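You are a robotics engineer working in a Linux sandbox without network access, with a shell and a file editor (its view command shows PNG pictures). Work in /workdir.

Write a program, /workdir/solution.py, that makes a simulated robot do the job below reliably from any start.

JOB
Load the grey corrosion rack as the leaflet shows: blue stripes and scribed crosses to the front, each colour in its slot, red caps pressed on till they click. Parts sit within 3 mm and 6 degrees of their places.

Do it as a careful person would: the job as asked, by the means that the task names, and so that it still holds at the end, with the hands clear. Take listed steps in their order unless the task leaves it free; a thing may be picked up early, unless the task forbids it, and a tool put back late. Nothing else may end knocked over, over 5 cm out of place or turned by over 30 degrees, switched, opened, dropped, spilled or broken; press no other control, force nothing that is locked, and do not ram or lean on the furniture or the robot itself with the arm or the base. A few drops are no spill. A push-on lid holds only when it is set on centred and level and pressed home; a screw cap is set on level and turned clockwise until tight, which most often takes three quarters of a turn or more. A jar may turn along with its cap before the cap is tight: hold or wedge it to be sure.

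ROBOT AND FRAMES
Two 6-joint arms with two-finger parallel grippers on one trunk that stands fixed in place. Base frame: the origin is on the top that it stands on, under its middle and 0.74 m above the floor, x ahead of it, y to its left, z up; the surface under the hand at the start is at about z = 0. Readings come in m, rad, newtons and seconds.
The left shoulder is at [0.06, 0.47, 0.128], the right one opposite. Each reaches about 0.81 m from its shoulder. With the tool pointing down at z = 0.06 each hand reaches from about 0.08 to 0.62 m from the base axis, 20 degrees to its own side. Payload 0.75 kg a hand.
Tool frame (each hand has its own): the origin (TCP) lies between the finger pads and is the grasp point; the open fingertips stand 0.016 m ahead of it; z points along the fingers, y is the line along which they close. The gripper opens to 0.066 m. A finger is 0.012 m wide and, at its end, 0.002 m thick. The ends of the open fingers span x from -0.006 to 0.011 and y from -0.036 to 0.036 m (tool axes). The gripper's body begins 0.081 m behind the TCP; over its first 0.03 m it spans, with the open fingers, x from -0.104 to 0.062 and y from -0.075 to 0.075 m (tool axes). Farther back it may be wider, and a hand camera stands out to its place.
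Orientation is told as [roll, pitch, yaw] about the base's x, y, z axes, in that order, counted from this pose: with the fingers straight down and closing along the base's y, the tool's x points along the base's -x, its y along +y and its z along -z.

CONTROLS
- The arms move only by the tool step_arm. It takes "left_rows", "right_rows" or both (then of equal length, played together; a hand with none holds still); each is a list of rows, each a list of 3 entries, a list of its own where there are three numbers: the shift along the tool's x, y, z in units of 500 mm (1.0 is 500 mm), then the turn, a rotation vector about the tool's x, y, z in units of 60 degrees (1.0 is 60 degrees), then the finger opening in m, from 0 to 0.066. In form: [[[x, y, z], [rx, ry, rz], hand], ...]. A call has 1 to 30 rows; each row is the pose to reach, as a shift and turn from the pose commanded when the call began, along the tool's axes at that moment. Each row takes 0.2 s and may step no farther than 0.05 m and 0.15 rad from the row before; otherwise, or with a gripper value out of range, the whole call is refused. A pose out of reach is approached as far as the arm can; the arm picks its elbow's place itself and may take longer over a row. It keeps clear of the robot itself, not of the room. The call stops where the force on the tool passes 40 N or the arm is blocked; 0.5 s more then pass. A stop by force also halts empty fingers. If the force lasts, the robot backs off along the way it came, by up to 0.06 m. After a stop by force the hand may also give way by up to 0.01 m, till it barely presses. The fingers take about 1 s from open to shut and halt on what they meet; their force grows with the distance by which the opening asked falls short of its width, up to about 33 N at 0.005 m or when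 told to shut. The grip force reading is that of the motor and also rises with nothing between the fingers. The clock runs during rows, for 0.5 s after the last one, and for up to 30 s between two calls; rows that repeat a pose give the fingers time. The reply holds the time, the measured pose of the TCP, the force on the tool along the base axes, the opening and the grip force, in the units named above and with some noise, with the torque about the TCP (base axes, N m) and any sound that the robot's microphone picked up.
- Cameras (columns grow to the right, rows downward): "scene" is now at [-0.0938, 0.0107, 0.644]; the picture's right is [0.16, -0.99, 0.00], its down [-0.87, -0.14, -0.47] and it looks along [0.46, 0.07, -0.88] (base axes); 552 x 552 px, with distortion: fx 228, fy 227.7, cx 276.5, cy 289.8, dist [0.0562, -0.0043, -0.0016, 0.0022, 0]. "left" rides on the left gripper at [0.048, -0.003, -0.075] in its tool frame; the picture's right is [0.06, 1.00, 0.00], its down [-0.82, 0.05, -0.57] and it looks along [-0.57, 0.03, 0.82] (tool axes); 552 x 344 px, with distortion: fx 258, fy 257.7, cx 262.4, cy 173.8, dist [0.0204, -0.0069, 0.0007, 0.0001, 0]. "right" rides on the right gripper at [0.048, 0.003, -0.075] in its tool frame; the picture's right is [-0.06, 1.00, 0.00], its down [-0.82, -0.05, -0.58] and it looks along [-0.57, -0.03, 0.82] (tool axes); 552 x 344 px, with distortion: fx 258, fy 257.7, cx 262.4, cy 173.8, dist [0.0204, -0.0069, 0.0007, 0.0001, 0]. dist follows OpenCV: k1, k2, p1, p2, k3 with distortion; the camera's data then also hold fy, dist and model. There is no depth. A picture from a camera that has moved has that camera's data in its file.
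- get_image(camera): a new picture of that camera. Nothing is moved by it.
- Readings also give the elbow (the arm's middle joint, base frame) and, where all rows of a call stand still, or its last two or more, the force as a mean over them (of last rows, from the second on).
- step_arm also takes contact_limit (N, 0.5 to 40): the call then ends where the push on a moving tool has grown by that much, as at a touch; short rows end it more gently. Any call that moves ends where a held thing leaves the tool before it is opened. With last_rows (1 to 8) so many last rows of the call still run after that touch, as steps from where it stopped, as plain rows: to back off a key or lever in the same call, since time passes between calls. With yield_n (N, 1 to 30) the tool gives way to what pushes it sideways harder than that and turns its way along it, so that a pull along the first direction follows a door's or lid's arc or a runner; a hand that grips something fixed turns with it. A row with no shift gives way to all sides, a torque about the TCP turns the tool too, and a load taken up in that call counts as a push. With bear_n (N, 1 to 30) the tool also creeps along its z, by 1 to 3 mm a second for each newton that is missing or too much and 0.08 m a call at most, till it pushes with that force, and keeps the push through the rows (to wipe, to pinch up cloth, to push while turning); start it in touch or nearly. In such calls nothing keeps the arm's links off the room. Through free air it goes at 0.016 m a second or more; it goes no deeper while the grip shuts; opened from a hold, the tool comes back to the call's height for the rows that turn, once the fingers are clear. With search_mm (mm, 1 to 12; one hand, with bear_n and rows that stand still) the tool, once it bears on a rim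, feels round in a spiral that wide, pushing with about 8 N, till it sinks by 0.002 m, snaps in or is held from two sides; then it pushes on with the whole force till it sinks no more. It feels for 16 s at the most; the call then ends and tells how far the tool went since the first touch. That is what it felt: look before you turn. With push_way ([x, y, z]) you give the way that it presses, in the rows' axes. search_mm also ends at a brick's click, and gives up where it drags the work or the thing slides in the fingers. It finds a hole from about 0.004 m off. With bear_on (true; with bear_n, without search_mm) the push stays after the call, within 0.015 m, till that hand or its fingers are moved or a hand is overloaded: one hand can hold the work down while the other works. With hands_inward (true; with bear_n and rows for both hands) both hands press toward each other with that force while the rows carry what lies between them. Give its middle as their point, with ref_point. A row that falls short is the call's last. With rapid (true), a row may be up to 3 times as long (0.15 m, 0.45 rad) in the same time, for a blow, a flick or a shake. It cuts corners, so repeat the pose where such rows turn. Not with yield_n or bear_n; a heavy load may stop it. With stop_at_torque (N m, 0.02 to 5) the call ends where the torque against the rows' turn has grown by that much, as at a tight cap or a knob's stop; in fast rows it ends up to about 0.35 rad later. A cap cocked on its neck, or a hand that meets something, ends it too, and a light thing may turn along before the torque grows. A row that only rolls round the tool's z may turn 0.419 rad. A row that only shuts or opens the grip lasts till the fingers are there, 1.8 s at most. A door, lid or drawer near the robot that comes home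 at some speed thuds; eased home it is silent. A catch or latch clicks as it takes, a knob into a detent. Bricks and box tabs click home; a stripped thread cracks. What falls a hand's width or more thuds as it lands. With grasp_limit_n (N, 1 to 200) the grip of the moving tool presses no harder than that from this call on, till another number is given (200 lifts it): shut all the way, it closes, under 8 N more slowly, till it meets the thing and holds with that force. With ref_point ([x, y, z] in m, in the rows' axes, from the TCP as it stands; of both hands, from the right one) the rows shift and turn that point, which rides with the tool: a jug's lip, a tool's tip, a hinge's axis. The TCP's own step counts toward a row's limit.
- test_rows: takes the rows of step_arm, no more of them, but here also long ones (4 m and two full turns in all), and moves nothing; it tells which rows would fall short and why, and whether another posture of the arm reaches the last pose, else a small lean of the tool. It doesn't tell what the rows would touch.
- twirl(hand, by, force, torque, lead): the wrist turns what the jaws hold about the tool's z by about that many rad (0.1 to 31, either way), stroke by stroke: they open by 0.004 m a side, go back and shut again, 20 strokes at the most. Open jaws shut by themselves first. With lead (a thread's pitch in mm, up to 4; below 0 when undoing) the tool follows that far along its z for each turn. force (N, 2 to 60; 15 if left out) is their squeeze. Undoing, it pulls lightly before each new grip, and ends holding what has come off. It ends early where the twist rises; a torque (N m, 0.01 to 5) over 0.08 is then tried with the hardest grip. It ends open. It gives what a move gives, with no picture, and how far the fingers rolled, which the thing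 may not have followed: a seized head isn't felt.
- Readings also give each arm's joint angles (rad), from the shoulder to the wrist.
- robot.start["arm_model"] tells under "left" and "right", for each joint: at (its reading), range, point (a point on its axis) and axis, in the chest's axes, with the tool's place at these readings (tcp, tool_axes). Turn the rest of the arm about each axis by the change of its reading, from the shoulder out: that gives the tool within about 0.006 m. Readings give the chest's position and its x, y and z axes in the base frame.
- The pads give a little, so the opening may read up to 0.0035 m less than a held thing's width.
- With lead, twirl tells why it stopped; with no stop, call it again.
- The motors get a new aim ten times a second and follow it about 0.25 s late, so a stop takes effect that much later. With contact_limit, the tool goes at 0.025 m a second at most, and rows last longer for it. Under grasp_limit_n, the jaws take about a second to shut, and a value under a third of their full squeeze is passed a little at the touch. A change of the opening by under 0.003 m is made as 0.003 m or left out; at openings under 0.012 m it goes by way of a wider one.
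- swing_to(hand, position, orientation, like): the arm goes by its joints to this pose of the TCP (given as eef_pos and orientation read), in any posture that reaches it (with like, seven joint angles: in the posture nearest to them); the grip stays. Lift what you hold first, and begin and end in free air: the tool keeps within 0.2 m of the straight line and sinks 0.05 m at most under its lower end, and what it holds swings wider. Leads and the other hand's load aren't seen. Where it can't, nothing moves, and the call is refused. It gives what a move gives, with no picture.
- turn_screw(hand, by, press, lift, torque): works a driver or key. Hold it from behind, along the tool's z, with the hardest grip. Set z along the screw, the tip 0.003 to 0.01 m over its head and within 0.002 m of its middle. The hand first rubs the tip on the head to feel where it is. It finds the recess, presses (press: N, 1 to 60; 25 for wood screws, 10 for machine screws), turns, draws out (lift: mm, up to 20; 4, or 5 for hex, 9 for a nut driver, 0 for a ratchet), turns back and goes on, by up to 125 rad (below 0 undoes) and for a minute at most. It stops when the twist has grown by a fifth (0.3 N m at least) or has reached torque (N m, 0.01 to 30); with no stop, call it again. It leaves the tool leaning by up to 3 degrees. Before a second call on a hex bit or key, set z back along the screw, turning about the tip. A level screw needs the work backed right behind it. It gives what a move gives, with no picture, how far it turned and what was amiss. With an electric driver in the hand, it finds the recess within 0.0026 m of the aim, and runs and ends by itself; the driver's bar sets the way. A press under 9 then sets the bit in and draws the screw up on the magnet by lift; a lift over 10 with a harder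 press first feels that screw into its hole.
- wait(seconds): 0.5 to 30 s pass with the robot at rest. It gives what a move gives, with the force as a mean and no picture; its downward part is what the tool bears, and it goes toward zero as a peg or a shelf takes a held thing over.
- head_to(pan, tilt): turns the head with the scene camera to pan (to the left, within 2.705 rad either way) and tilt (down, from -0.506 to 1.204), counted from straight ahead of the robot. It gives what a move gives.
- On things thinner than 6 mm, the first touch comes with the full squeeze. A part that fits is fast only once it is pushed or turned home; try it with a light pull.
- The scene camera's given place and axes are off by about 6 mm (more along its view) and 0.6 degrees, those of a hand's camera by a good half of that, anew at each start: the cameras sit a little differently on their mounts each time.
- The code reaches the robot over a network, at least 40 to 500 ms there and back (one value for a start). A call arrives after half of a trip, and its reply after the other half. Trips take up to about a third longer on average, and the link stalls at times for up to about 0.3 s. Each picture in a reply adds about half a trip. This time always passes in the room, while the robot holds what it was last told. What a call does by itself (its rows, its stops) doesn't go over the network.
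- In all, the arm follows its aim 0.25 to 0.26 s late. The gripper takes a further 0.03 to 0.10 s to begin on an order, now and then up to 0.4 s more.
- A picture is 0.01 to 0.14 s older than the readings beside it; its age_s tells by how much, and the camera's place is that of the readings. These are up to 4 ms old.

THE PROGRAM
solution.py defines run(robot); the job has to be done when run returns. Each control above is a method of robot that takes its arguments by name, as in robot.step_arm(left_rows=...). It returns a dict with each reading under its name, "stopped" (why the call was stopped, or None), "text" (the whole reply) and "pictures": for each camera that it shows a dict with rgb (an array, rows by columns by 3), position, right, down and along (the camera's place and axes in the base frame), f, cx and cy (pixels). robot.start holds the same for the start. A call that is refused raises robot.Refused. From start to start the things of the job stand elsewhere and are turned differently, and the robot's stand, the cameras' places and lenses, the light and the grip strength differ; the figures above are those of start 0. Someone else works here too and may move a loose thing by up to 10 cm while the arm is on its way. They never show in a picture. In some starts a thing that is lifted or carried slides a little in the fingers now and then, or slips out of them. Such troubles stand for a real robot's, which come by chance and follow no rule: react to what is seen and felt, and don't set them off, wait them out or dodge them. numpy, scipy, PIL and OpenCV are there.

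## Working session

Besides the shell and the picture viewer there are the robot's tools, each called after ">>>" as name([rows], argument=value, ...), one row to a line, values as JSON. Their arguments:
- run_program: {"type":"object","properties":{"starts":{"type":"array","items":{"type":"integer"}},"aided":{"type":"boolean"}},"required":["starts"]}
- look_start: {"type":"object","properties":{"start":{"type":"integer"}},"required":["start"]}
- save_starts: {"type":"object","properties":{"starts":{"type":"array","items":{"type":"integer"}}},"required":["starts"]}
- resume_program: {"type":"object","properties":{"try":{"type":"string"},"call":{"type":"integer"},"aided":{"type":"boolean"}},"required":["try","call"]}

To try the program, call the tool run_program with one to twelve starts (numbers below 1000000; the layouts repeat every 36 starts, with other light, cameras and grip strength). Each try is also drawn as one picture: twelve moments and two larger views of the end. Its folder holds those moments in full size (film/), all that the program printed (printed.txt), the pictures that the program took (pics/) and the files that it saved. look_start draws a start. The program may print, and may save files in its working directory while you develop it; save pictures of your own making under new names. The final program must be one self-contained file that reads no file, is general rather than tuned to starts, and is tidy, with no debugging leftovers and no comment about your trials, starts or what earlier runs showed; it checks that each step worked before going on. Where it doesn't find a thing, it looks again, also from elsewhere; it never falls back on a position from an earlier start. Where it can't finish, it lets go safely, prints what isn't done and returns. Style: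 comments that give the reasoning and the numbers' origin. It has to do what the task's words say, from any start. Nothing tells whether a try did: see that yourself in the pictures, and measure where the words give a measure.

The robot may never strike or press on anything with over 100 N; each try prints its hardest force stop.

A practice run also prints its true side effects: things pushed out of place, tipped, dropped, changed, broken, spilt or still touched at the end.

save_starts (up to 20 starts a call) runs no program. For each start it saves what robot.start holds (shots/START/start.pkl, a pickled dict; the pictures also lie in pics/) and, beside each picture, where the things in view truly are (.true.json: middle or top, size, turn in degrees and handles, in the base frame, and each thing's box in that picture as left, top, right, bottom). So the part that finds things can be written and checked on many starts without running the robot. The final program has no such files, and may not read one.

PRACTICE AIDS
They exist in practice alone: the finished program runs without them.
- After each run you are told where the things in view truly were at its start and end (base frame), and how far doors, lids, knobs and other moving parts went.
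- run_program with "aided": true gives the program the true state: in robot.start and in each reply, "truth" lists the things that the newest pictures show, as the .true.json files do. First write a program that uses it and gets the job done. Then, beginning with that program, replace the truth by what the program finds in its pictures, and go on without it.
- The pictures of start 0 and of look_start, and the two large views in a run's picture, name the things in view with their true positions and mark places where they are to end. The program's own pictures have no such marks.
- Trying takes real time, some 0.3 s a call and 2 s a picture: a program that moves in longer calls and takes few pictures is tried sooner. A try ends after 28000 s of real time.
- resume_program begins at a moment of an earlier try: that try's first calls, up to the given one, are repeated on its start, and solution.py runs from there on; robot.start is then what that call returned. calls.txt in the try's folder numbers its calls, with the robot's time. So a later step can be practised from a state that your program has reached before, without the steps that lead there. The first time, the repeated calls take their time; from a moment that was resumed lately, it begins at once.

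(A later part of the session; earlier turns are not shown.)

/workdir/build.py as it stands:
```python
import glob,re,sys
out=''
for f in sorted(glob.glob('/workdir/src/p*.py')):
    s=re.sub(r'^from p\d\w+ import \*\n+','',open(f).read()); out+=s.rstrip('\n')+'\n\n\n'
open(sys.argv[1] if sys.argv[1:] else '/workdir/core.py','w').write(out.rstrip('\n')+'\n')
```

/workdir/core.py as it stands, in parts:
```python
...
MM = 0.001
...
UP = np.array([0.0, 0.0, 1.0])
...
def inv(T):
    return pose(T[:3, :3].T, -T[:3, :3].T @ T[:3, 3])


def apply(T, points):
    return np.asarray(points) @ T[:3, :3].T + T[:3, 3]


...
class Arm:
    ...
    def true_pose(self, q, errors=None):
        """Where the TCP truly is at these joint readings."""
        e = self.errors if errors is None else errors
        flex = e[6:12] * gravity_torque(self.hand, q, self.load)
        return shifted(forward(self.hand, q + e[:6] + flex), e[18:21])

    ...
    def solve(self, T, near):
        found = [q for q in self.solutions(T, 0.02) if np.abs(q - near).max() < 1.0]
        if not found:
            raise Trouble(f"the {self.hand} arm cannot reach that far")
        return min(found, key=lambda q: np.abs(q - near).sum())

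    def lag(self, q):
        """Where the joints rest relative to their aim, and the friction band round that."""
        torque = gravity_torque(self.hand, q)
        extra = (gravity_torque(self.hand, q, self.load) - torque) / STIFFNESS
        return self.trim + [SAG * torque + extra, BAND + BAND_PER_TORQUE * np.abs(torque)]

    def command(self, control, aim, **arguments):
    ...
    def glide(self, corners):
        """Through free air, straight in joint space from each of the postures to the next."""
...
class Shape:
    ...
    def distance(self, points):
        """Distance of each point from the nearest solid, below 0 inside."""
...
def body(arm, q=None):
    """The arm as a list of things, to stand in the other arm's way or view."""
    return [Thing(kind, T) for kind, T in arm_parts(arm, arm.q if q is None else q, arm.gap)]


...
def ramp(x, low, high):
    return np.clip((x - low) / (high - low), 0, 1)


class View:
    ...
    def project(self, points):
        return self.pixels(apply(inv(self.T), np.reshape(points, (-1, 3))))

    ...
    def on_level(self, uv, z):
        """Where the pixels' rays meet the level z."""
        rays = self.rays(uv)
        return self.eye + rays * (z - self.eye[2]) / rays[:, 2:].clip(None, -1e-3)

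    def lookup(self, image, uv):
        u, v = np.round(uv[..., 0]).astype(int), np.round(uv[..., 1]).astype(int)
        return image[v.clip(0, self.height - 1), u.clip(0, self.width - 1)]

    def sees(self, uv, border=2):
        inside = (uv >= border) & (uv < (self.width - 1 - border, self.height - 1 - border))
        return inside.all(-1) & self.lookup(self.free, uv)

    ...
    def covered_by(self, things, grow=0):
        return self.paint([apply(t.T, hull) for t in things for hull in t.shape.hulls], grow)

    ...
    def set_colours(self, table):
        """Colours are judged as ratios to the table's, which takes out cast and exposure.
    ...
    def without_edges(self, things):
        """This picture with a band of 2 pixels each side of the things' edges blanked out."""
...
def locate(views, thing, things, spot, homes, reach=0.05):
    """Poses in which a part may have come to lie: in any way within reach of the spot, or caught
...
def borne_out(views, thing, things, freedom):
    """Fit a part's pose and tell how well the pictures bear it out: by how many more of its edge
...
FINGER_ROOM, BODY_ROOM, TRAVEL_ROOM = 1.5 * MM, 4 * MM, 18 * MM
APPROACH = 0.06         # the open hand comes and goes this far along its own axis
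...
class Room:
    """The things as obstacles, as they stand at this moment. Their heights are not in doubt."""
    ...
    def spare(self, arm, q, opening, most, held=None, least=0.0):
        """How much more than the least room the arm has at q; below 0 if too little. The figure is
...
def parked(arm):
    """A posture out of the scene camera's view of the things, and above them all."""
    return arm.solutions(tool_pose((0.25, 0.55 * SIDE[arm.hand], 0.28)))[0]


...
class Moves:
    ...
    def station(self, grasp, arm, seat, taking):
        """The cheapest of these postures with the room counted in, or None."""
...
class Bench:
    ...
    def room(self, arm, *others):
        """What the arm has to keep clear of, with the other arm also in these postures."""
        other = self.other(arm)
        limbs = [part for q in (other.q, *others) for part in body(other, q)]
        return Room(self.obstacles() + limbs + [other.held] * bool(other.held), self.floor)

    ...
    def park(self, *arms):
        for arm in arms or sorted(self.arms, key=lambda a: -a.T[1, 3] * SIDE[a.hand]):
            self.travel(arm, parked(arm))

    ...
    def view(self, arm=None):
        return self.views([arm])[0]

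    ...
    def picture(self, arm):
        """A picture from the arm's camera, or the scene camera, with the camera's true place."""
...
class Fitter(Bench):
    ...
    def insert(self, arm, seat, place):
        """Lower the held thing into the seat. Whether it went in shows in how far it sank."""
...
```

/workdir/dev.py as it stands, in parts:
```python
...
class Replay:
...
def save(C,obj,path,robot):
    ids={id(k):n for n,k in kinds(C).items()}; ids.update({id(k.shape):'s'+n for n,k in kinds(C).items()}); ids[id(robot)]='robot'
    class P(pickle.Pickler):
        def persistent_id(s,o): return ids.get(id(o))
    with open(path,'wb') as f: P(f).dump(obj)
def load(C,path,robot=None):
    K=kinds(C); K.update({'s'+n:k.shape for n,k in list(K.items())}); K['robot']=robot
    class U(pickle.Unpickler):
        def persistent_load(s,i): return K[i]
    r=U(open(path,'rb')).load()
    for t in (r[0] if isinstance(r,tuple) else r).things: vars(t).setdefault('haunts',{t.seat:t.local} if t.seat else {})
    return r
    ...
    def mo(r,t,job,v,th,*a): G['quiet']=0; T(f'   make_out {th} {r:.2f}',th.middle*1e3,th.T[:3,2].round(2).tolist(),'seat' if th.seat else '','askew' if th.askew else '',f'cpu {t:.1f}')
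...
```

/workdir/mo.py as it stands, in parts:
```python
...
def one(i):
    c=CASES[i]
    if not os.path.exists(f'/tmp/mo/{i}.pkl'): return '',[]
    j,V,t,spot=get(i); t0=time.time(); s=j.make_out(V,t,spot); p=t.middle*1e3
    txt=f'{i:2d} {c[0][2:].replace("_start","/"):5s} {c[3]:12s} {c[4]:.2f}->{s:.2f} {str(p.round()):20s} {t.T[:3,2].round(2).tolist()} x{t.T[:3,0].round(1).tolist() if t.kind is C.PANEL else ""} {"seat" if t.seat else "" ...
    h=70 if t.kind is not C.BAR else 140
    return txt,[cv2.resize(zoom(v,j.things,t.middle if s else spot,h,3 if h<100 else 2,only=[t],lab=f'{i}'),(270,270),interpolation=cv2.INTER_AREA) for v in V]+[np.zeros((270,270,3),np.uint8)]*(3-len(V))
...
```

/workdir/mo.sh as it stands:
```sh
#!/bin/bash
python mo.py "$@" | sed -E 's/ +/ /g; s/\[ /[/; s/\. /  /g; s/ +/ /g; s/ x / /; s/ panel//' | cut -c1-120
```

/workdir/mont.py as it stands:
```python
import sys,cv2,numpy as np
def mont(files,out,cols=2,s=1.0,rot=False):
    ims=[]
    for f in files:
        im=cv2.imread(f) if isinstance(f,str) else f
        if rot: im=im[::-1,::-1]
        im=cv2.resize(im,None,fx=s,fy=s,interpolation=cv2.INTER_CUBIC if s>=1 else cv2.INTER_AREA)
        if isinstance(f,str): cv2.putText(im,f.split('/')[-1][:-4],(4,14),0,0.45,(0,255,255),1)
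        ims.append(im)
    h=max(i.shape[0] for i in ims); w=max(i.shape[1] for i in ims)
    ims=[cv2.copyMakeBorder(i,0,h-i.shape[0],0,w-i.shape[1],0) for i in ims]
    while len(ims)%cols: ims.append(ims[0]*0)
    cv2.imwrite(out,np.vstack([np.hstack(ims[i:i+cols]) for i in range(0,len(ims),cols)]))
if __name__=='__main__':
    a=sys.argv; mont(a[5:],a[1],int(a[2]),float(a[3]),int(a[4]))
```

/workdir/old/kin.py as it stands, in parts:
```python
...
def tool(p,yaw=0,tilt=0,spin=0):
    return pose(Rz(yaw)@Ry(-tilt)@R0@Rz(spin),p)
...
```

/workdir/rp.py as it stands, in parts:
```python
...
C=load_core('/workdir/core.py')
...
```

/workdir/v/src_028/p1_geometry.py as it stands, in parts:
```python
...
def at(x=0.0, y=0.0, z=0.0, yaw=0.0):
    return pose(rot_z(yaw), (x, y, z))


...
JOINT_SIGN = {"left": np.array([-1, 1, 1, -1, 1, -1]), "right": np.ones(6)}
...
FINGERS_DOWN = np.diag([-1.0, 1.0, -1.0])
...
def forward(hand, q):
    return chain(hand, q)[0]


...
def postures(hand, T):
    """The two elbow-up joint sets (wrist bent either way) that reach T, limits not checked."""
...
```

```bash
cd /workdir && grep -n "class Trouble" -A3 src/p1_geometry.py && python pa.py <<'E'
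@@ 1
class Trouble(Exception):
====
class Trouble(Exception):
@@ 2
            raise Trouble(f"a move of the {self.hand} arm was refused: {refusal}") from None
====
            raise Refusal(f"a move of the {self.hand} arm was refused: {refusal}") from None
@@ 2
        self.aim, self.anchored = aim, not why
        if why:
            self.aim, self.stops = self.q - self.lag(self.q)[0], self.stops + 1
            raise Trouble(f"the {self.hand} arm was stopped: {why}")
====
        self.aim = aim
        if why:
            self.aim, self.anchored, self.stops = self.q - self.lag(self.q)[0], False, self.stops + 1
            raise Trouble(f"the {self.hand} arm was stopped: {why}")
@@ 2
        if np.linalg.norm(self.T[:3, 3] - self.true_pose(path[-1])[:3, 3]) > 0.008:
====
        if not self.anchored or np.linalg.norm(self.T[:3, 3] - self.true_pose(path[-1])[:3, 3]) > 0.008:
@@ 2
        A swing to a posture close by makes it known."""
...
    def fingers(self, opening, **options):
====
        A swing to a posture close by makes it known. The robot refuses that near the other arm;
        the readings then have to serve till the end of the next glide."""
        aim = q - self.lag(q)[0]
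        T = forward(self.hand, aim)
        try:
            self.command(self.robot.swing_to, aim, hand=self.hand, position=list(T[:3, 3]),
                         orientation=list(Rotation.from_matrix(T[:3, :3] @ FINGERS_DOWN).as_euler("xyz")),
                         like=list(np.insert(aim * JOINT_SIGN[self.hand], 2, 0.0)))
            self.anchored = True
        except Refusal:
            self.aim, self.anchored = self.q - self.lag(self.q)[0], False

@@ 7
    def travel(self, arm, goal, first=True):
        """If there is no free way, the arm backs out, and then the other one makes room."""
        arm.watching = False
        if np.abs(goal - arm.q).max() < 0.02:
            return
====
    def make_room(self, arm, *postures):
        """Park the other arm if it is in the way of these postures."""
        other = self.other(arm)
        limbs = Room(body(other) + [other.held] * bool(other.held), -1.0)
        if min(limbs.spare(arm, q, arm.gap, TRAVEL_ROOM, arm.held) for q in postures) < TRAVEL_ROOM / 3:
            self.travel(other, parked(other), first=False)

    def travel(self, arm, goal, first=True):
        """If there is no free way, the arm backs out, and then the other one makes room."""
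        arm.watching = False
        if np.abs(goal - arm.q).max() < 0.02:
            return
        if first:
            self.make_room(arm, goal)
@@ 8
        arm.fingers(grasp.opening)
        self.travel(arm, arm.solve(tool() @ back, station.q))
====
        arm.fingers(grasp.opening)
        self.make_room(arm, station.q)
        self.travel(arm, arm.solve(tool() @ back, station.q))
@@ 8
        arm.fingers(0.0, grasp_limit_n=200)
        self.travel(arm, arm.solve(start @ at(z=-APPROACH), q))
====
        self.park(self.other(arm))
        arm.fingers(0.0, grasp_limit_n=200)
        self.travel(arm, arm.solve(start @ at(z=-APPROACH), q))
E
cat src/p1_geometry.py | head -60
```

```text
15:class Trouble(Exception):
16-    """A step did not come out as intended; whoever catches this decides what to try next."""
17-
18-
from collections import Counter, namedtuple
from copy import copy
from itertools import product

import cv2
import numpy as np
from scipy.ndimage import gaussian_filter, map_coordinates, maximum_filter
from scipy.spatial.transform import Rotation

MM = 0.001
DEG = np.pi / 180
UP = np.array([0.0, 0.0, 1.0])


class Trouble(Exception):
    """A step did not come out as intended; whoever catches this decides what to try next."""


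# ----------------------------------------------------------------------------------------------
# Poses (4 x 4 matrices)
# ----------------------------------------------------------------------------------------------

def rot_x(a):
    c, s = np.cos(a), np.sin(a)
    return np.array([[1, 0, 0], [0, c, -s], [0, s, c]])


def rot_y(a):
    c, s = np.cos(a), np.sin(a)
    return np.array([[c, 0, s], [0, 1, 0], [-s, 0, c]])


def rot_z(a):
    c, s = np.cos(a), np.sin(a)
    return np.array([[c, -s, 0], [s, c, 0], [0, 0, 1]])


def rot_of(vector):
    return cv2.Rodrigues(np.array(vector, float))[0]


def vector_of(R):
    return Rotation.from_matrix(R).as_rotvec()


def pose(R=np.eye(3), p=(0, 0, 0)):
    T = np.eye(4)
    T[:3, :3], T[:3, 3] = R, p
    return T


def at(x=0.0, y=0.0, z=0.0, yaw=0.0):
    return pose(rot_z(yaw), (x, y, z))


def inv(T):
    return pose(T[:3, :3].T, -T[:3, :3].T @ T[:3, 3])


def apply(T, points):
```

```bash
cd /workdir && python pa.py <<'E'
@@ 1
    """A step did not come out as intended; whoever catches this decides what to try next."""
====
    """A step did not come out as intended; whoever catches this decides what to try next."""


class Refusal(Trouble):
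    """The robot has refused a call, so nothing has moved."""
E
cat smoke.py; sed -n 80,200p dev.py; python mo.py build 047_start77 047_start80 047_start74 047_start83; python - <<'E'
import pickle
for i,c in enumerate(pickle.load(open('/workdir/v/mo.pkl','rb'))):
    if 'panel' in c[3]: print(i,c[0],c[1],c[2],c[3],c[4],c[5])
E
```

```text
"""replay a run with the present code and instrumentation till it diverges"""
from dev import *
d=os.path.abspath('runs/'+sys.argv[1]); C=load_core('/workdir/core.py'); os.makedirs('/tmp/smoke',exist_ok=True); os.chdir('/tmp/smoke')
r=Replay(d); G['out']=open('trace.txt','w'); instrument(C,r); C.print=lambda *a:T('PRINT',*a)
try: C.run(r)
except End as e: print('END',e)
        def g(*a,**k):
            if pre: pre(*a,**k)
            t=time.process_time()
            try: r=f(*a,**k)
            except Exception as e:
                if post: post(e,time.process_time()-t,*a,**k)
                raise
            if post: post(r,time.process_time()-t,*a,**k)
            return r
        setattr(cls,name,g)
    def q0(*a,**k): G['quiet']=G.get('quiet',0)+1
    def q1(r,t,v,th,*a,**k): G['quiet']-=1; T(f'      recognise {th} {r:.2f}',th.T[:3,3]*1e3,th.T[:3,2])
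    wrap(C,'recognise',q0,q1)
    def flush(job,tag):
        for n,v in G['views']:
            im=draw(v,job.things); cv2.putText(im,f'{n} {tag}',(4,22),0,.8,(0,255,255),2); cv2.imwrite(f'{G["ov"]}/{n:04d}.jpg',im,[1,88])
        G['views'].clear()
    G['flush']=flush
    def seen(r,t,job,*a,**k):
        if not isinstance(r,Exception): G['views'].append((robot.n,r))
    wrap(C.Bench,'picture',None,seen)
    def chk0(job,*a): chk(job,*a)
    def quiet(name):
        def post(r,t,job,*a,**k):
            T(f'   {name}',*[x for x in a if isinstance(x,C.Thing)],'->',f'{r:.2f}' if isinstance(r,float) else r,f'cpu {t:.1f}'); flush(job,name)
        return post
    def si(r,t,job,v,th,*a): T(f'   sits {th} {r[0]:.2f} askew {r[1]}',*(['cross',[round(float(C.crossed(x,th,job.things)),2) for x in v]] if th.kind is C.PANEL else []))
    wrap(C.Job,'sits',None,si)
    for n in ('look_again','measure_held','verify','inspect','find_rack','relocate','review','track_down','try_guesses','look_round','shove'): wrap(C.Job,n,None,quiet(n))
    def mo(r,t,job,v,th,*a): G['quiet']=0; T(f'   make_out {th} {r:.2f}',th.middle*1e3,th.T[:3,2].round(2).tolist(),'seat' if th.seat else '','askew' if th.askew else '',f'cpu {t:.1f}')
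    wrap(C.Job,'make_out',q0,mo)
    wrap(C.Job,'advance',chk0); wrap(C.Job,'recover',lambda j:(chk0(j),T('RECOVER')))
    def adj(r,t,job,*a):
        T('   adjust rms',np.sqrt((r**2).mean(1)),'rack',job.rack.T[:2,3]*1e3,f'{C.yaw_of(job.rack.T)*57.3:.1f} cpu {t:.1f}')
        for arm in job.arms: T('      ',arm.errors*1e3)
    wrap(C.Bench,'adjust',None,adj)
    def trav(job,arm,*a,**k):
        if job.floor and len(G['views'])and G['views'][-1][1].height<400:
            keep=[x for x in G['views'] if x[1].height>400]; G['views'][:]=[x for x in G['views'] if x[1].height<400]; flush(job,'cal'); G['views'][:]=keep
    wrap(C.Bench,'travel',trav)
    def chk(job,*a,**k):
        if ck:
            for arm in job.arms: arm.reply={k:v for k,v in arm.reply.items() if k!='pictures'}
            save(C,(job,a),f'ck{robot.n:04d}.pkl',robot)
    def co(job,p): T('MOVE',describe(C,p))
    wrap(C.Job,'carry_out',co); wrap(C.Job,'press',lambda j,c:T('PRESS'),quiet('press'))
    wrap(C.Job,'choose',None,lambda r,t,*a:T(f'   choose cpu {t:.1f}',r if isinstance(r,Exception) else ''))
    wrap(C.Job,'survey',None,lambda r,t,job,*a:(chk(job),flush(job,'survey'),T(f'survey cpu {t:.1f}',mmdeg(job.scene_error))))
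    def ln(r,t,arm,X,step=0,point=(0,0,0),**k): T('        line',(C.apply(arm.T,point)-C.apply(X,point))*1e3,f'{np.linalg.norm(C.difference(arm.T,X)[3:])*1e3:.0f}mrad gap {arm.gap*1e3:.1f}','' if k.get('rest',1) else '~')
    wrap(C.Arm,'line',None,ln)
    wrap(C.Arm,'fingers',None,lambda r,t,arm,o,**k:T(f'        fingers {o*1e3:.0f} -> {arm.gap*1e3:.1f}'))
def describe(C,p):
    g=p.grasp.local; e=p.put.place.local
    return f'{p.arm.hand} {p.thing} {(p.thing.T[:3,3]*1e3).round()} -> {(p.seat.pose()[:3,3]*1e3).round()} cost {p.cost:.1f} (g{p.grasp.cost:.1f} pick {p.pick.cost if p.pick else 0:.1f} put {p.put.cost:.1f}) slant {np.degrees(np.arccos(np.clip(-g[2,2],-1,1))):.0f} cam {"low" if g[0,2]<0 else "high"} open {p.grasp.opening*1e3:.0f} depth {p.put.place.depth*1e3:.0f} q {p.pick.q if p.pick else 0} {p.put.q}'
def main(robot,script):
    import shutil; shutil.copy('/workdir/core.py','core_used.py')
    C=load_core('core_used.py'); r=Logged(robot); G['out']=open('trace.txt','w'); instrument(C,r); t=time.time()
    out=sys.stdout
    said=[]
    def pr(*a,**k): T('PRINT',*a); said.append(' '.join(map(str,a)))
    C.print=pr
    try: script(C,r)
    except Exception: T(traceback.format_exc()); print(traceback.format_exc()[-200:])
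    import collections; print('; '.join(f'{s[:70]} x{n}' for s,n in list(collections.Counter(said).items())[:10]))
    T(f'done real {time.time()-t:.0f} cpu {time.process_time():.0f}',{k:np.round(v).tolist() for k,v in r.real.items()})
def start_no(): return int(os.getcwd().split('start')[-1])
def resume(C,robot,path,base):
    open('base.txt','w').write(str(base))
    j,a=load(C,path,robot); fresh=C.Job(robot)
    for k,v in vars(fresh).items(): vars(j).setdefault(k,v)
    for arm,f in zip(j.arms,fresh.arms):
        for k,v in vars(f).items(): vars(arm).setdefault(k,v)
    for t in j.things:
        for k,v in vars(C.Thing(t.kind,t.local)).items(): vars(t).setdefault(k,v)
        t.failures=[]
    for k in [k for k in j.seats if k[1] in C.ROWS and not any(j.occupant(s) for s in j.seats[k])]: del j.seats[k]
    j.attempts.clear()
    if j.lost: j.recover()
    j.begin=lambda:None; C.Job.__getstate__=lambda s:{k:v for k,v in vars(s).items() if k!='begin'}
    J=C.Job
    class Once:
        def __call__(s,robot): C.Job=J; return j
    C.Job=Once(); C.run(robot)
111
0 024_start35 620 [630, 633, 636] yellow panel 0.81 [342.5 152.9  58.2]
1 024_start7 504 [520, 523, 526] red panel 0.59 [298.6 -75.5  65.3]
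13 025_start15 545 [554, 557, 560] red panel 0.91 [220.9 397.6  60.9]
14 025_start15 654 [663, 666, 669] black panel 0.82 [325.2 417.3  18.9]
15 025_start15 681 [690, 693, 696] black panel 0.7 [275.6 454.6  50.9]
16 025_start15 852 [863, 866, 869] red panel 0.8 [206.4 460.7  47.7]
23 025_start16 803 [812, 815, 818] red panel 0.76 [235.7 371.   51.4]
24 025_start16 860 [869, 872, 875] black panel 0.38 [298.4 361.6  51.5]
25 025_start16 926 [935, 938, 941] green panel 0.71 [222.5 239.3  72.1]
26 025_start16 1092 [1103, 1106, 1109] black panel 0.7 [294.5 345.2  58.1]
31 025_start17 636 [645, 648, 651] red panel 0.67 [249.5 325.   51.5]
32 025_start17 665 [674, 677, 680] red panel 0.63 [227.  268.1  52.2]
33 025_start17 795 [804, 807, 810] green panel 0.98 [204.  134.4  31.5]
40 025_start18 606 [615, 618, 621] red panel 0.89 [304.9 405.4  50.6]
41 025_start18 667 [676, 679, 682] black panel 0.82 [325.1 334.3  47.5]
42 025_start18 695 [704, 707, 710] black panel 0.37 [367.  389.6  50.7]
43 025_start18 1076 [1084, 1087, 1090] black panel 0.25 [374.  341.3   0.6]
49 025_start19 451 [460, 463, 466] red panel 0.87 [134.5 321.6  -0.6]
50 025_start19 478 [487, 490, 493] red panel 0.96 [159.9 269.    1.4]
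51 025_start19 620 [629, 632, 635] black panel 0.47 [263.3 336.8  50.5]
57 025_start20 759 [766, 769, 772] yellow panel 0.8 [289.7 106.1  51.8]
58 025_start20 821 [830, 833, 836] red panel 0.66 [202.8 270.4  61.7]
59 025_start20 877 [886, 889, 892] black panel 0.26 [273.1 229.3  52.8]
69 025_start21 983 [992, 995, 998] black panel 0.49 [260.7 273.7  69.3]
70 025_start21 1222 [1231, 1234, 1237] yellow panel 0.93 [317.4 147.3  58.5]
85 047_start77 659 [671, 674, 677] black panel 0.32 [414.5 403.6   1.7]
86 047_start77 791 [800, 803, 806] black panel 0.7 [358.7 503.   59.1]
87 047_start77 1089 [1098, 1101, 1104] green panel 0.89 [218.8 334.3  19.6]
88 047_start77 1314 [1321, 1324, 1327] green panel 0.89 [2.192e+02 5.710e+01 2.000e-01]
90 047_start80 487 [496, 499, 502] black panel 0.77 [340.  393.9  68.7]
91 047_start80 514 [523, 526, 529] black panel 0.69 [334.9 474.9  58. ]
92 047_start80 569 [578, 581, 584] green panel 0.84 [282.7 291.   59.8]
93 047_start80 726 [734, 737, 740] black panel 0.0 [306.3 427.8   1. ]
94 047_start80 929 [936, 939, 942] black panel 0.55 [349.1 187.6  24. ]
95 047_start80 989 [996, 999, 1002] black panel 0.59 [349.3 174.8  24. ]
96 047_start80 1070 [1078, 1081, 1084] black panel 0.56 [349.  190.8  25.9]
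97 047_start80 1325 [1333, 1336, 1339] black panel 0.57 [349.  175.5  24. ]
98 047_start80 1564 [1571, 1574, 1577] black panel 0.58 [348.7 188.2  24. ]
99 047_start80 1811 [1818, 1821, 1824] black panel 0.09 [807.4 503.1   0.9]
100 047_start80 2103 [2110, 2113, 2116] black panel 0.39 [348.9 201.3  25.9]
101 047_start80 2323 [2330, 2333, 2336] black panel 0.59 [348.8 189.7  26.3]
102 047_start80 2396 [2402, 2405, 2408] black panel 0.58 [348.9 188.7  25.8]
103 047_start74 569 [578, 581, 584] black panel 0.47 [270.2 306.3  55.7]
104 047_start74 868 [877, 880, 883] black panel 0.66 [277.3 391.5  51.8]
105 047_start74 951 [960, 963, 966] yellow panel 0.75 [248.9 223.6  57.9]
106 047_start83 579 [588, 591, 594] black panel 0.0 [212.6 259.    1. ]
107 047_start83 767 [781, 784, 787] black panel 0.04 [ 818.1 -218.3    1. ]
108 047_start83 998 [1009, 1012, 1015] green panel 0.78 [113.6 142.9  51.9]
109 047_start83 1027 [1036, 1039, 1042] green panel 0.77 [140.7 215.6  58.7]
110 047_start83 1055 [1064, 1067, 1070] green panel 0.9 [142.8 129.2  48.1]
```

```bash
cd /workdir && time ./mo.sh 14 15 24 26 41 42 43 51 59 69 85 86 90 91 93 94 103 104 106 107 -v | tee v/mo_black0.txt; python - <<'E'
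from PIL import Image
im=Image.open('/workdir/v/a.png'); print(im.size); im.resize((im.width*3//4,im.height*3//4),Image.LANCZOS).save('/workdir/v/a.png')
E
```

```text
14 5/15 black 0.82->0.72 [324 419 20.] [0.87, 0.2, -0.45] x[-0.4, -0.1, -0.9] moved 3 12s
15 5/15 black 0.70->0.71 [276 456 50.] [0.2, -0.89, 0.41] x[1.0, 0.2, -0.1] moved 1 10s
24 5/16 black 0.38->0.63 [297 356 61.] [-0.04, -0.21, 0.98] x[1.0, -0.2, -0.0] seat askew moved 11 12s
26 5/16 black 0.70->0.69 [294 345 59.] [-0.09, -0.6, 0.8] x[1.0, -0.2, -0.0] seat askew moved 1 10s
41 5/18 black 0.82->0.83 [327 334 47.] [-0.9, 0.14, 0.41] x[0.4, -0.1, 0.9] moved 2 15s
42 5/18 black 0.37->0.81 [366 380 60.] [-0.02, -0.25, 0.97] x[1.0, -0.1, -0.0] seat askew moved 14 12s
43 5/18 black 0.25->0.90 [369 379 59.] [-0.01, -0.25, 0.97] x[1.0, -0.1, -0.0] moved 70 13s
51 5/19 black 0.47->0.64 [264 336 51.] [0.0, 0.0, 1.0] x[0.9, 0.4, -0.0] seat moved 1 14s
59 5/20 black 0.26->0.00 [256 210 1.] [0.47, -0.88, -0.0] x[0.0, -0.0, 1.0] moved 58 11s
69 5/21 black 0.49->0.88 [249 252 32.] [-0.78, -0.63, 0.0] x[0.0, 0.0, 1.0] moved 44 13s
85 7/77 black 0.32->0.32 [414 404 2.] [0.99, 0.15, -0.0] x[-0.0, 0.0, -1.0] moved 0 11s
86 7/77 black 0.70->0.71 [359 503 59.] [0.05, 0.24, 0.97] x[1.0, -0.2, -0.0] seat askew moved 0 10s
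90 7/80 black 0.77->0.77 [340 394 69.] [0.04, -0.0, 1.0] x[1.0, -0.0, -0.0] moved 0 14s
91 7/80 black 0.69->0.69 [335 475 58.] [-0.07, -0.22, 0.97] x[1.0, -0.0, 0.1] seat askew moved 0 11s
93 7/80 black 0.00->0.00 [306 428 1.] [-0.48, 0.88, -0.0] x[-0.0, -0.0, 1.0] moved 0 12s
94 7/80 black 0.55->0.55 [349 188 24.] [-0.0, -1.0, -0.0] x[0.0, 0.0, -1.0] moved 0 13s
103 7/74 black 0.47->0.42 [270 304 58.] [0.22, 0.94, -0.25] x[1.0, -0.2, 0.1] moved 3 11s
104 7/74 black 0.66->0.67 [277 391 52.] [0.0, -0.0, 1.0] x[1.0, -0.2, -0.0] seat moved 0 11s
106 7/83 black 0.00->0.00 [213 262 1.] [-0.27, -0.96, 0.0] x[-0.0, -0.0, 1.0] moved 3 11s
107 7/83 black 0.04->0.00 [222 223 1.] [0.94, -0.35, -0.0] x[-0.0, 0.0, -1.0] moved 742 5s
(1620, 2700)
real	2m0.084s
user	3m47.614s
sys	0m2.169s
```

View /workdir/v/a.png

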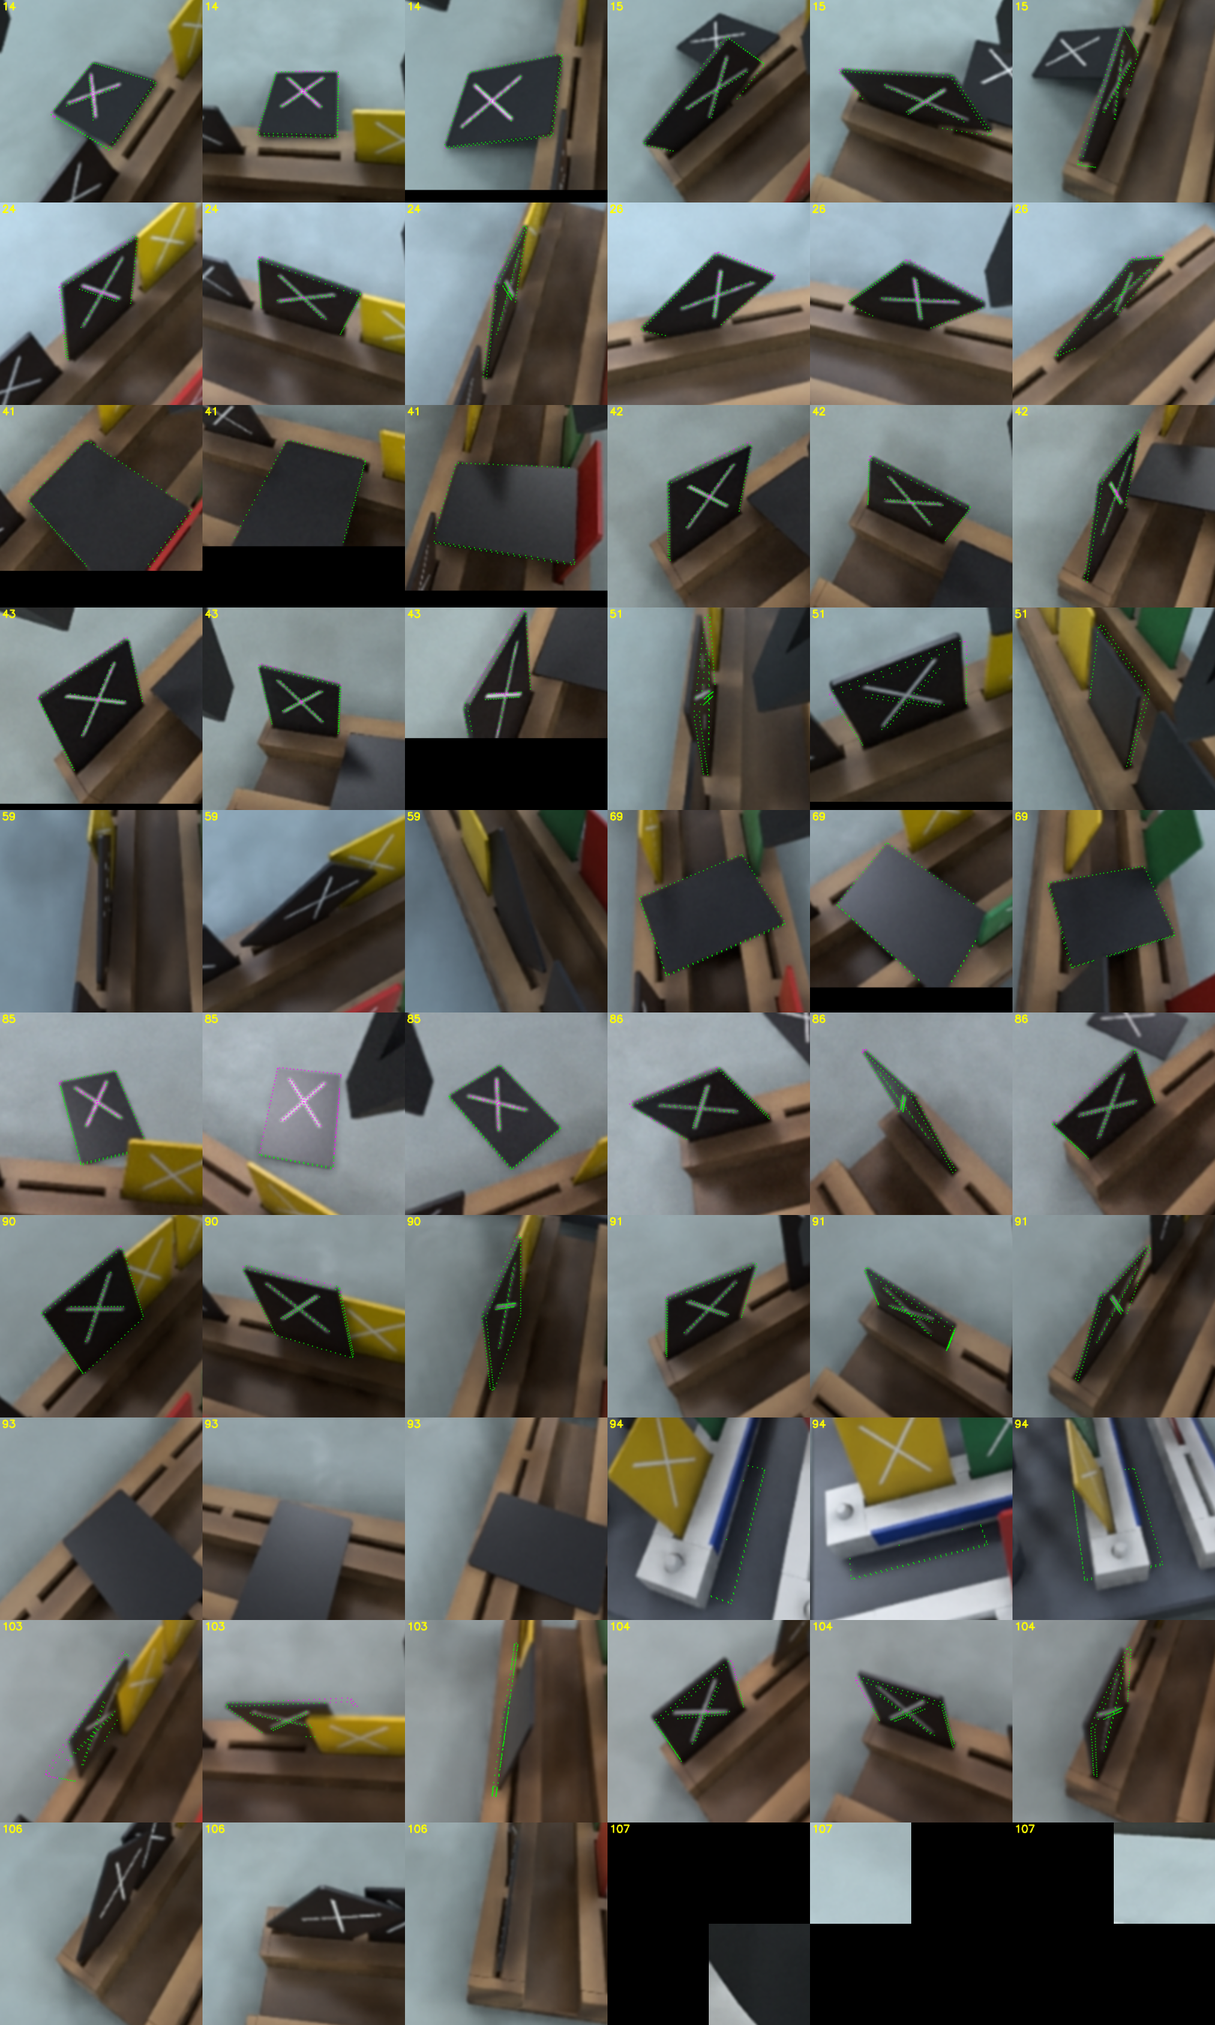

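```bash
cd /workdir && cat > t3.py <<'E'
from rp import *
import sys
sys.modules['core']=C
ims=[]
for i in (59,85,93,94,103,106,69):
    j,V,t,spot=load(C,f'/tmp/mo/{i}.pkl')
    row=[]
    for v in V:
        name=[k for k in j.table_colour if k!='scene']
        # recover the table colour from the stored white map is not possible, so take the median as in picture()
        uv = np.mgrid[0:v.width:8, 0:v.height:8].reshape(2, -1).T
        x, y, _ = v.on_level(uv, 0).T
        bare = (v.sees(uv) & (0.1 < x) & (x < 0.7) & (np.abs(y) < 0.5) & ~v.lookup(v.covered_by(j.things + v.limbs, 6), uv))
        table=np.median(v.lookup(v.rgb, uv[bare]), 0)
        v.table=table
        r, g, b = np.moveaxis(np.log((v.rgb + 4) / (table + 4)), -1, 0)
        u, w, light = r - g, g - b, np.log((v.rgb.sum(-1) + 12) / (table.sum() + 12))
        wide=np.maximum(v.colours['black'],C.ramp(-light,.4,.75)*C.ramp(-np.hypot(u,w),-.36,-.26))
        c=v.project(spot if i not in(85,94) else np.array({85:[.414,.404,0],94:[.349,.188,.024]}[i]))[0].astype(int)
        def crop(im): 
            im=cv2.copyMakeBorder(im.astype(np.float32),200,200,200,200,0); return im[c[1]+110:c[1]+290,c[0]+110:c[0]+290][::-1,::-1].clip(0,255).astype(np.uint8)
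        row+= [crop(v.rgb[...,::-1]),crop(np.dstack([wide*255,wide*255,v.colours['black']*255]))]
    ims+=row
mont(ims,'v/a.png',6,1)
E
python t3.py
```

```text
(no output)
```

View /workdir/v/a.png

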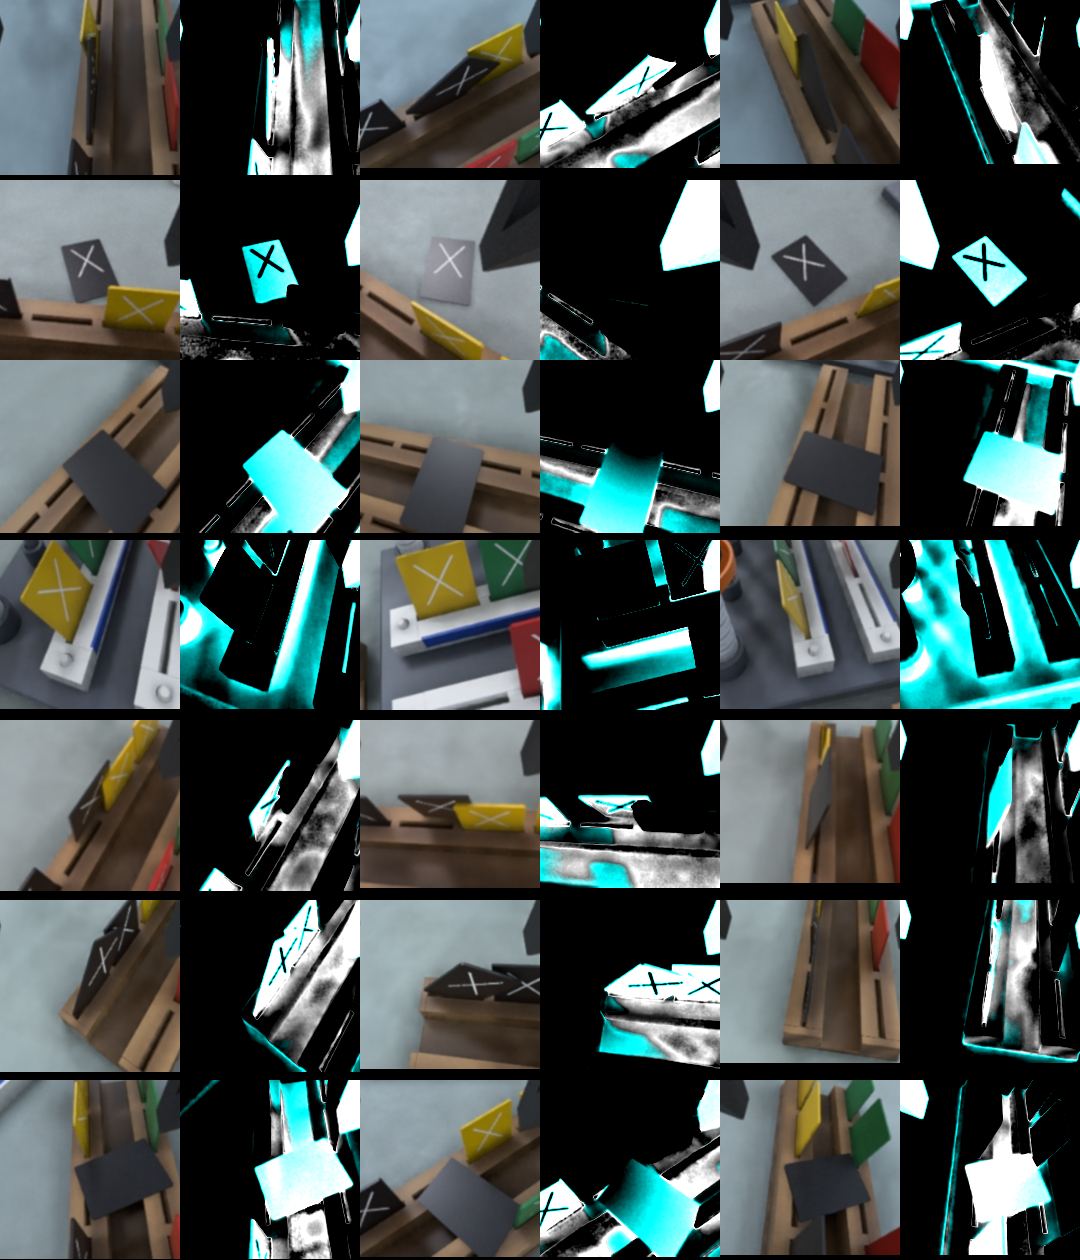

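```bash
cd /workdir && grep -n "colours\[" src/p[5-9]*.py | cut -c1-170; cat > t3.py <<'E'
from rp import *
import sys
sys.modules['core']=C
# store the table colour in the saved cases and recompute their colours with the present code
for i in map(int,sys.argv[1:]):
    x=load(C,f'/tmp/mo/{i}.pkl'); j,V,t,spot=x
    for v in V:
        if not hasattr(v,'table'):
            uv = np.mgrid[0:v.width:8, 0:v.height:8].reshape(2, -1).T
            X, y, _ = v.on_level(uv, 0).T
            bare = (v.sees(uv) & (0.1 < X) & (X < 0.7) & (np.abs(y) < 0.5) & ~v.lookup(v.covered_by(j.things + v.limbs, 6), uv))
            v.table=np.median(v.lookup(v.rgb, uv[bare]), 0) if bare.sum()>60 else [c for k,c in j.table_colour.items() if k!='scene'][0]
        v.set_colours(v.table); v.layers={}
    save(C,x,f'/tmp/mo/{i}.pkl',j.robot)
E
python pa.py <<'E'
@@ 4
        c["wood or panel"] = np.maximum(c["panel"], ramp(u + v, 0.2, 0.4) * ramp(-light, 0.2, 0.5))
====
        c["wood or panel"] = np.maximum(c["panel"], ramp(u + v, 0.2, 0.4) * ramp(-light, 0.2, 0.5))
        # A black panel that faces upwards mirrors the lamps and looks grey.
        c["black"] = np.maximum(c["black"], ramp(-light, 0.4, 0.75) * ramp(-np.hypot(u, v), -0.36, -0.26) * (1 - c["panel"]))
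@@ 5
    skin = apply(thing.T, thing.kind.skin)
    stuck = any((other.shape.distance(apply(inv(other.T), skin)) < -4 * MM - other.doubt / 2).mean() > 0.2 * sunk
                for other in others if other.carrier is not thing)
====
    # Raising it a little shows up a flat part that would lie under another.
    skins = [apply(thing.T, thing.kind.skin) + UP * rise for rise in (0, 5 * MM)]
    stuck = any((other.shape.distance(apply(inv(other.T), skin)) < -4 * MM - other.doubt / 2).mean() > 0.2 * sunk
                for other, skin in product(others, skins) if other.carrier is not thing)
E
B="14 15 24 26 41 42 43 51 59 69 85 86 90 91 93 94 95 96 103 104 106"; python t3.py $B; ./mo.sh $B | tee v/mo_black1.txt
```

```text
src/p5_find.py:61:    return view.lookup(view.colours[thing.colour], view.project(points))[shown].sum() / (shown.sum() + 1)
src/p5_find.py:124:        mask = view.colours["bright" if thing.kind is BAR else thing.colour] > (0.3 if thing.kind is CAP else 0.5)
src/p5_find.py:139:    image = 2 * cv2.morphologyEx(view.colours[thing.colour], cv2.MORPH_CLOSE, np.ones((size, size))) - 1
src/p5_find.py:284:    blue = sample(view, view.colours["blue"], bar, [(16 * side, y, 13) for y in range(-100, 101, 5)], others)
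src/p5_find.py:314:                                   for image in (np.log(view.rgb.sum(-1) + 12), view.colours["blue"]))
src/p5_find.py:336:    shares = [sample(view, view.colours[name], panel, plain_spots(x), others) for name in PANEL_COLOURS]
14 5/15 black 0.82->0.69 [324 420 20.] [0.87, 0.19, -0.45] x[-0.4, -0.1, -0.9] moved 3 13s
15 5/15 black 0.70->0.47 [285 469 1.] [0.41, -0.91, 0.0] x[0.0, -0.0, -1.0] moved 53 12s
24 5/16 black 0.38->0.39 [298 360 52.] [0.0, -0.0, 1.0] x[1.0, -0.2, -0.0] seat moved 2 14s
26 5/16 black 0.70->0.67 [294 345 59.] [-0.08, -0.61, 0.79] x[1.0, -0.1, -0.0] seat askew moved 1 12s
41 5/18 black 0.82->0.83 [327 334 47.] [-0.9, 0.14, 0.41] x[0.4, -0.1, 0.9] moved 2 14s
42 5/18 black 0.37->0.81 [366 380 60.] [-0.02, -0.25, 0.97] x[1.0, -0.1, -0.0] seat askew moved 14 12s
43 5/18 black 0.25->0.90 [324 332 32.] [0.99, -0.12, 0.01] x[-0.0, -0.0, 1.0] moved 60 13s
51 5/19 black 0.47->0.66 [264 336 51.] [0.0, 0.0, 1.0] x[0.9, 0.4, -0.0] seat moved 1 15s
59 5/20 black 0.26->0.00 [257 210 1.] [0.46, -0.89, -0.0] x[0.0, -0.0, 1.0] moved 58 14s
69 5/21 black 0.49->0.88 [249 252 32.] [-0.78, -0.63, 0.0] x[0.0, 0.0, 1.0] moved 44 16s
85 7/77 black 0.32->0.89 [415 404 1.] [0.99, 0.15, 0.0] x[0.0, -0.0, -1.0] moved 0 15s
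86 7/77 black 0.70->0.92 [415 404 1.] [0.99, 0.15, 0.0] x[0.0, 0.0, -1.0] moved 128 11s
90 7/80 black 0.77->0.77 [340 394 69.] [0.04, -0.0, 1.0] x[1.0, -0.0, -0.0] moved 0 14s
91 7/80 black 0.69->0.66 [336 476 55.] [-0.05, -0.22, 0.97] x[1.0, 0.0, 0.1] seat askew moved 3 12s
93 7/80 black 0.00->0.89 [316 395 32.] [-1.0, 0.04, 0.01] x[0.0, -0.0, 1.0] moved 47 12s
94 7/80 black 0.55->0.53 [320 179 51.] [0.02, -1.0, -0.06] x[1.0, 0.0, 0.2] moved 41 13s
95 7/80 black 0.59->0.54 [320 177 51.] [-0.02, 1.0, 0.07] x[1.0, 0.0, 0.2] moved 40 14s
96 7/80 black 0.56->0.46 [320 175 50.] [-0.01, -1.0, -0.0] x[1.0, -0.0, 0.2] moved 41 14s
103 7/74 black 0.47->0.67 [265 310 72.] [-0.18, 0.03, 0.98] x[1.0, -0.1, 0.2] moved 17 15s
104 7/74 black 0.66->0.66 [277 391 52.] [0.0, -0.0, 1.0] x[1.0, -0.2, -0.0] seat moved 0 12s
106 7/83 black 0.00->0.00 [214 263 1.] [-0.28, -0.96, 0.0] x[-0.0, -0.0, 1.0] moved 5 12s
```

```bash
cd /workdir && cp core.py v/core_a.py && python pa.py <<'E'
@@ 7
        anyhow = [*haunts.values(), *resting, *locate(views, thing, self.things, spot, haunts.values())]

====
        anyhow = [*haunts.values(), *resting, *locate(views, thing, self.things, spot, haunts.values())]
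        # Edges that other things account for are no evidence for this one.
        unexplained = [view.without_edges([t for t in self.things if t is not thing]) for view in views]

@@ 7
            gain, share = borne_out(views, thing, self.things, freedom)
====
            gain, share = borne_out(unexplained, thing, self.things, freedom)
E
B="14 15 24 26 41 42 43 51 59 69 85 86 90 91 93 94 95 96 103 104 106"; ./mo.sh $B | tee v/mo_black2.txt
```

```text
14 5/15 black 0.82->0.69 [324 420 21.] [0.87, 0.19, -0.45] x[-0.4, -0.1, -0.9] moved 3 13s
15 5/15 black 0.70->0.00 [265 456 1.] [-0.32, 0.95, 0.0] x[0.0, -0.0, 1.0] moved 51 12s
24 5/16 black 0.38->0.23 [321 376 1.] [-0.27, -0.96, 0.0] x[0.0, 0.0, 1.0] moved 57 14s
26 5/16 black 0.70->0.62 [294 346 58.] [-0.1, -0.59, 0.8] x[1.0, -0.2, 0.0] seat askew moved 1 13s
41 5/18 black 0.82->0.52 [322 335 49.] [-0.9, 0.15, 0.4] x[0.4, -0.1, 0.9] moved 3 14s
42 5/18 black 0.37->0.74 [366 380 60.] [-0.02, -0.24, 0.97] x[1.0, -0.2, -0.0] seat askew moved 14 13s
43 5/18 black 0.25->0.87 [324 332 32.] [0.99, -0.12, 0.02] x[-0.0, -0.0, 1.0] moved 60 13s
51 5/19 black 0.47->0.59 [265 337 54.] [0.05, -0.01, 1.0] x[0.9, 0.5, -0.0] seat askew moved 4 15s
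59 5/20 black 0.26->0.00 [263 211 1.] [0.48, -0.88, -0.0] x[-0.0, -0.0, 1.0] moved 56 14s
69 5/21 black 0.49->0.83 [249 252 32.] [-0.78, -0.63, 0.01] x[0.0, 0.0, 1.0] moved 44 16s
85 7/77 black 0.32->0.89 [415 404 1.] [0.99, 0.15, 0.0] x[0.0, -0.0, -1.0] moved 0 15s
86 7/77 black 0.70->0.92 [415 404 1.] [0.99, 0.15, 0.0] x[0.0, 0.0, -1.0] moved 128 12s
90 7/80 black 0.77->0.68 [340 394 68.] [0.04, -0.0, 1.0] x[1.0, -0.0, -0.0] moved 1 14s
91 7/80 black 0.69->0.55 [335 476 55.] [-0.04, -0.24, 0.97] x[1.0, 0.0, 0.0] seat askew moved 3 12s
93 7/80 black 0.00->0.77 [316 395 32.] [-1.0, 0.04, 0.01] x[0.0, -0.0, 1.0] moved 47 12s
94 7/80 black 0.55->0.52 [320 179 52.] [-0.01, 1.0, 0.03] x[1.0, 0.0, 0.2] moved 41 13s
95 7/80 black 0.59->0.53 [320 171 53.] [-0.01, -1.0, 0.07] x[1.0, 0.0, 0.2] moved 41 13s
96 7/80 black 0.56->0.53 [319 182 53.] [0.01, -1.0, -0.03] x[1.0, 0.0, 0.2] moved 41 13s
103 7/74 black 0.47->0.59 [265 309 72.] [-0.18, 0.05, 0.98] x[1.0, -0.1, 0.2] moved 17 14s
104 7/74 black 0.66->0.64 [277 391 52.] [0.0, -0.0, 1.0] x[1.0, -0.2, -0.0] seat moved 0 12s
106 7/83 black 0.00->0.00 [227 226 1.] [1.0, 0.02, 0.0] x[0.0, -0.0, -1.0] moved 36 13s
```

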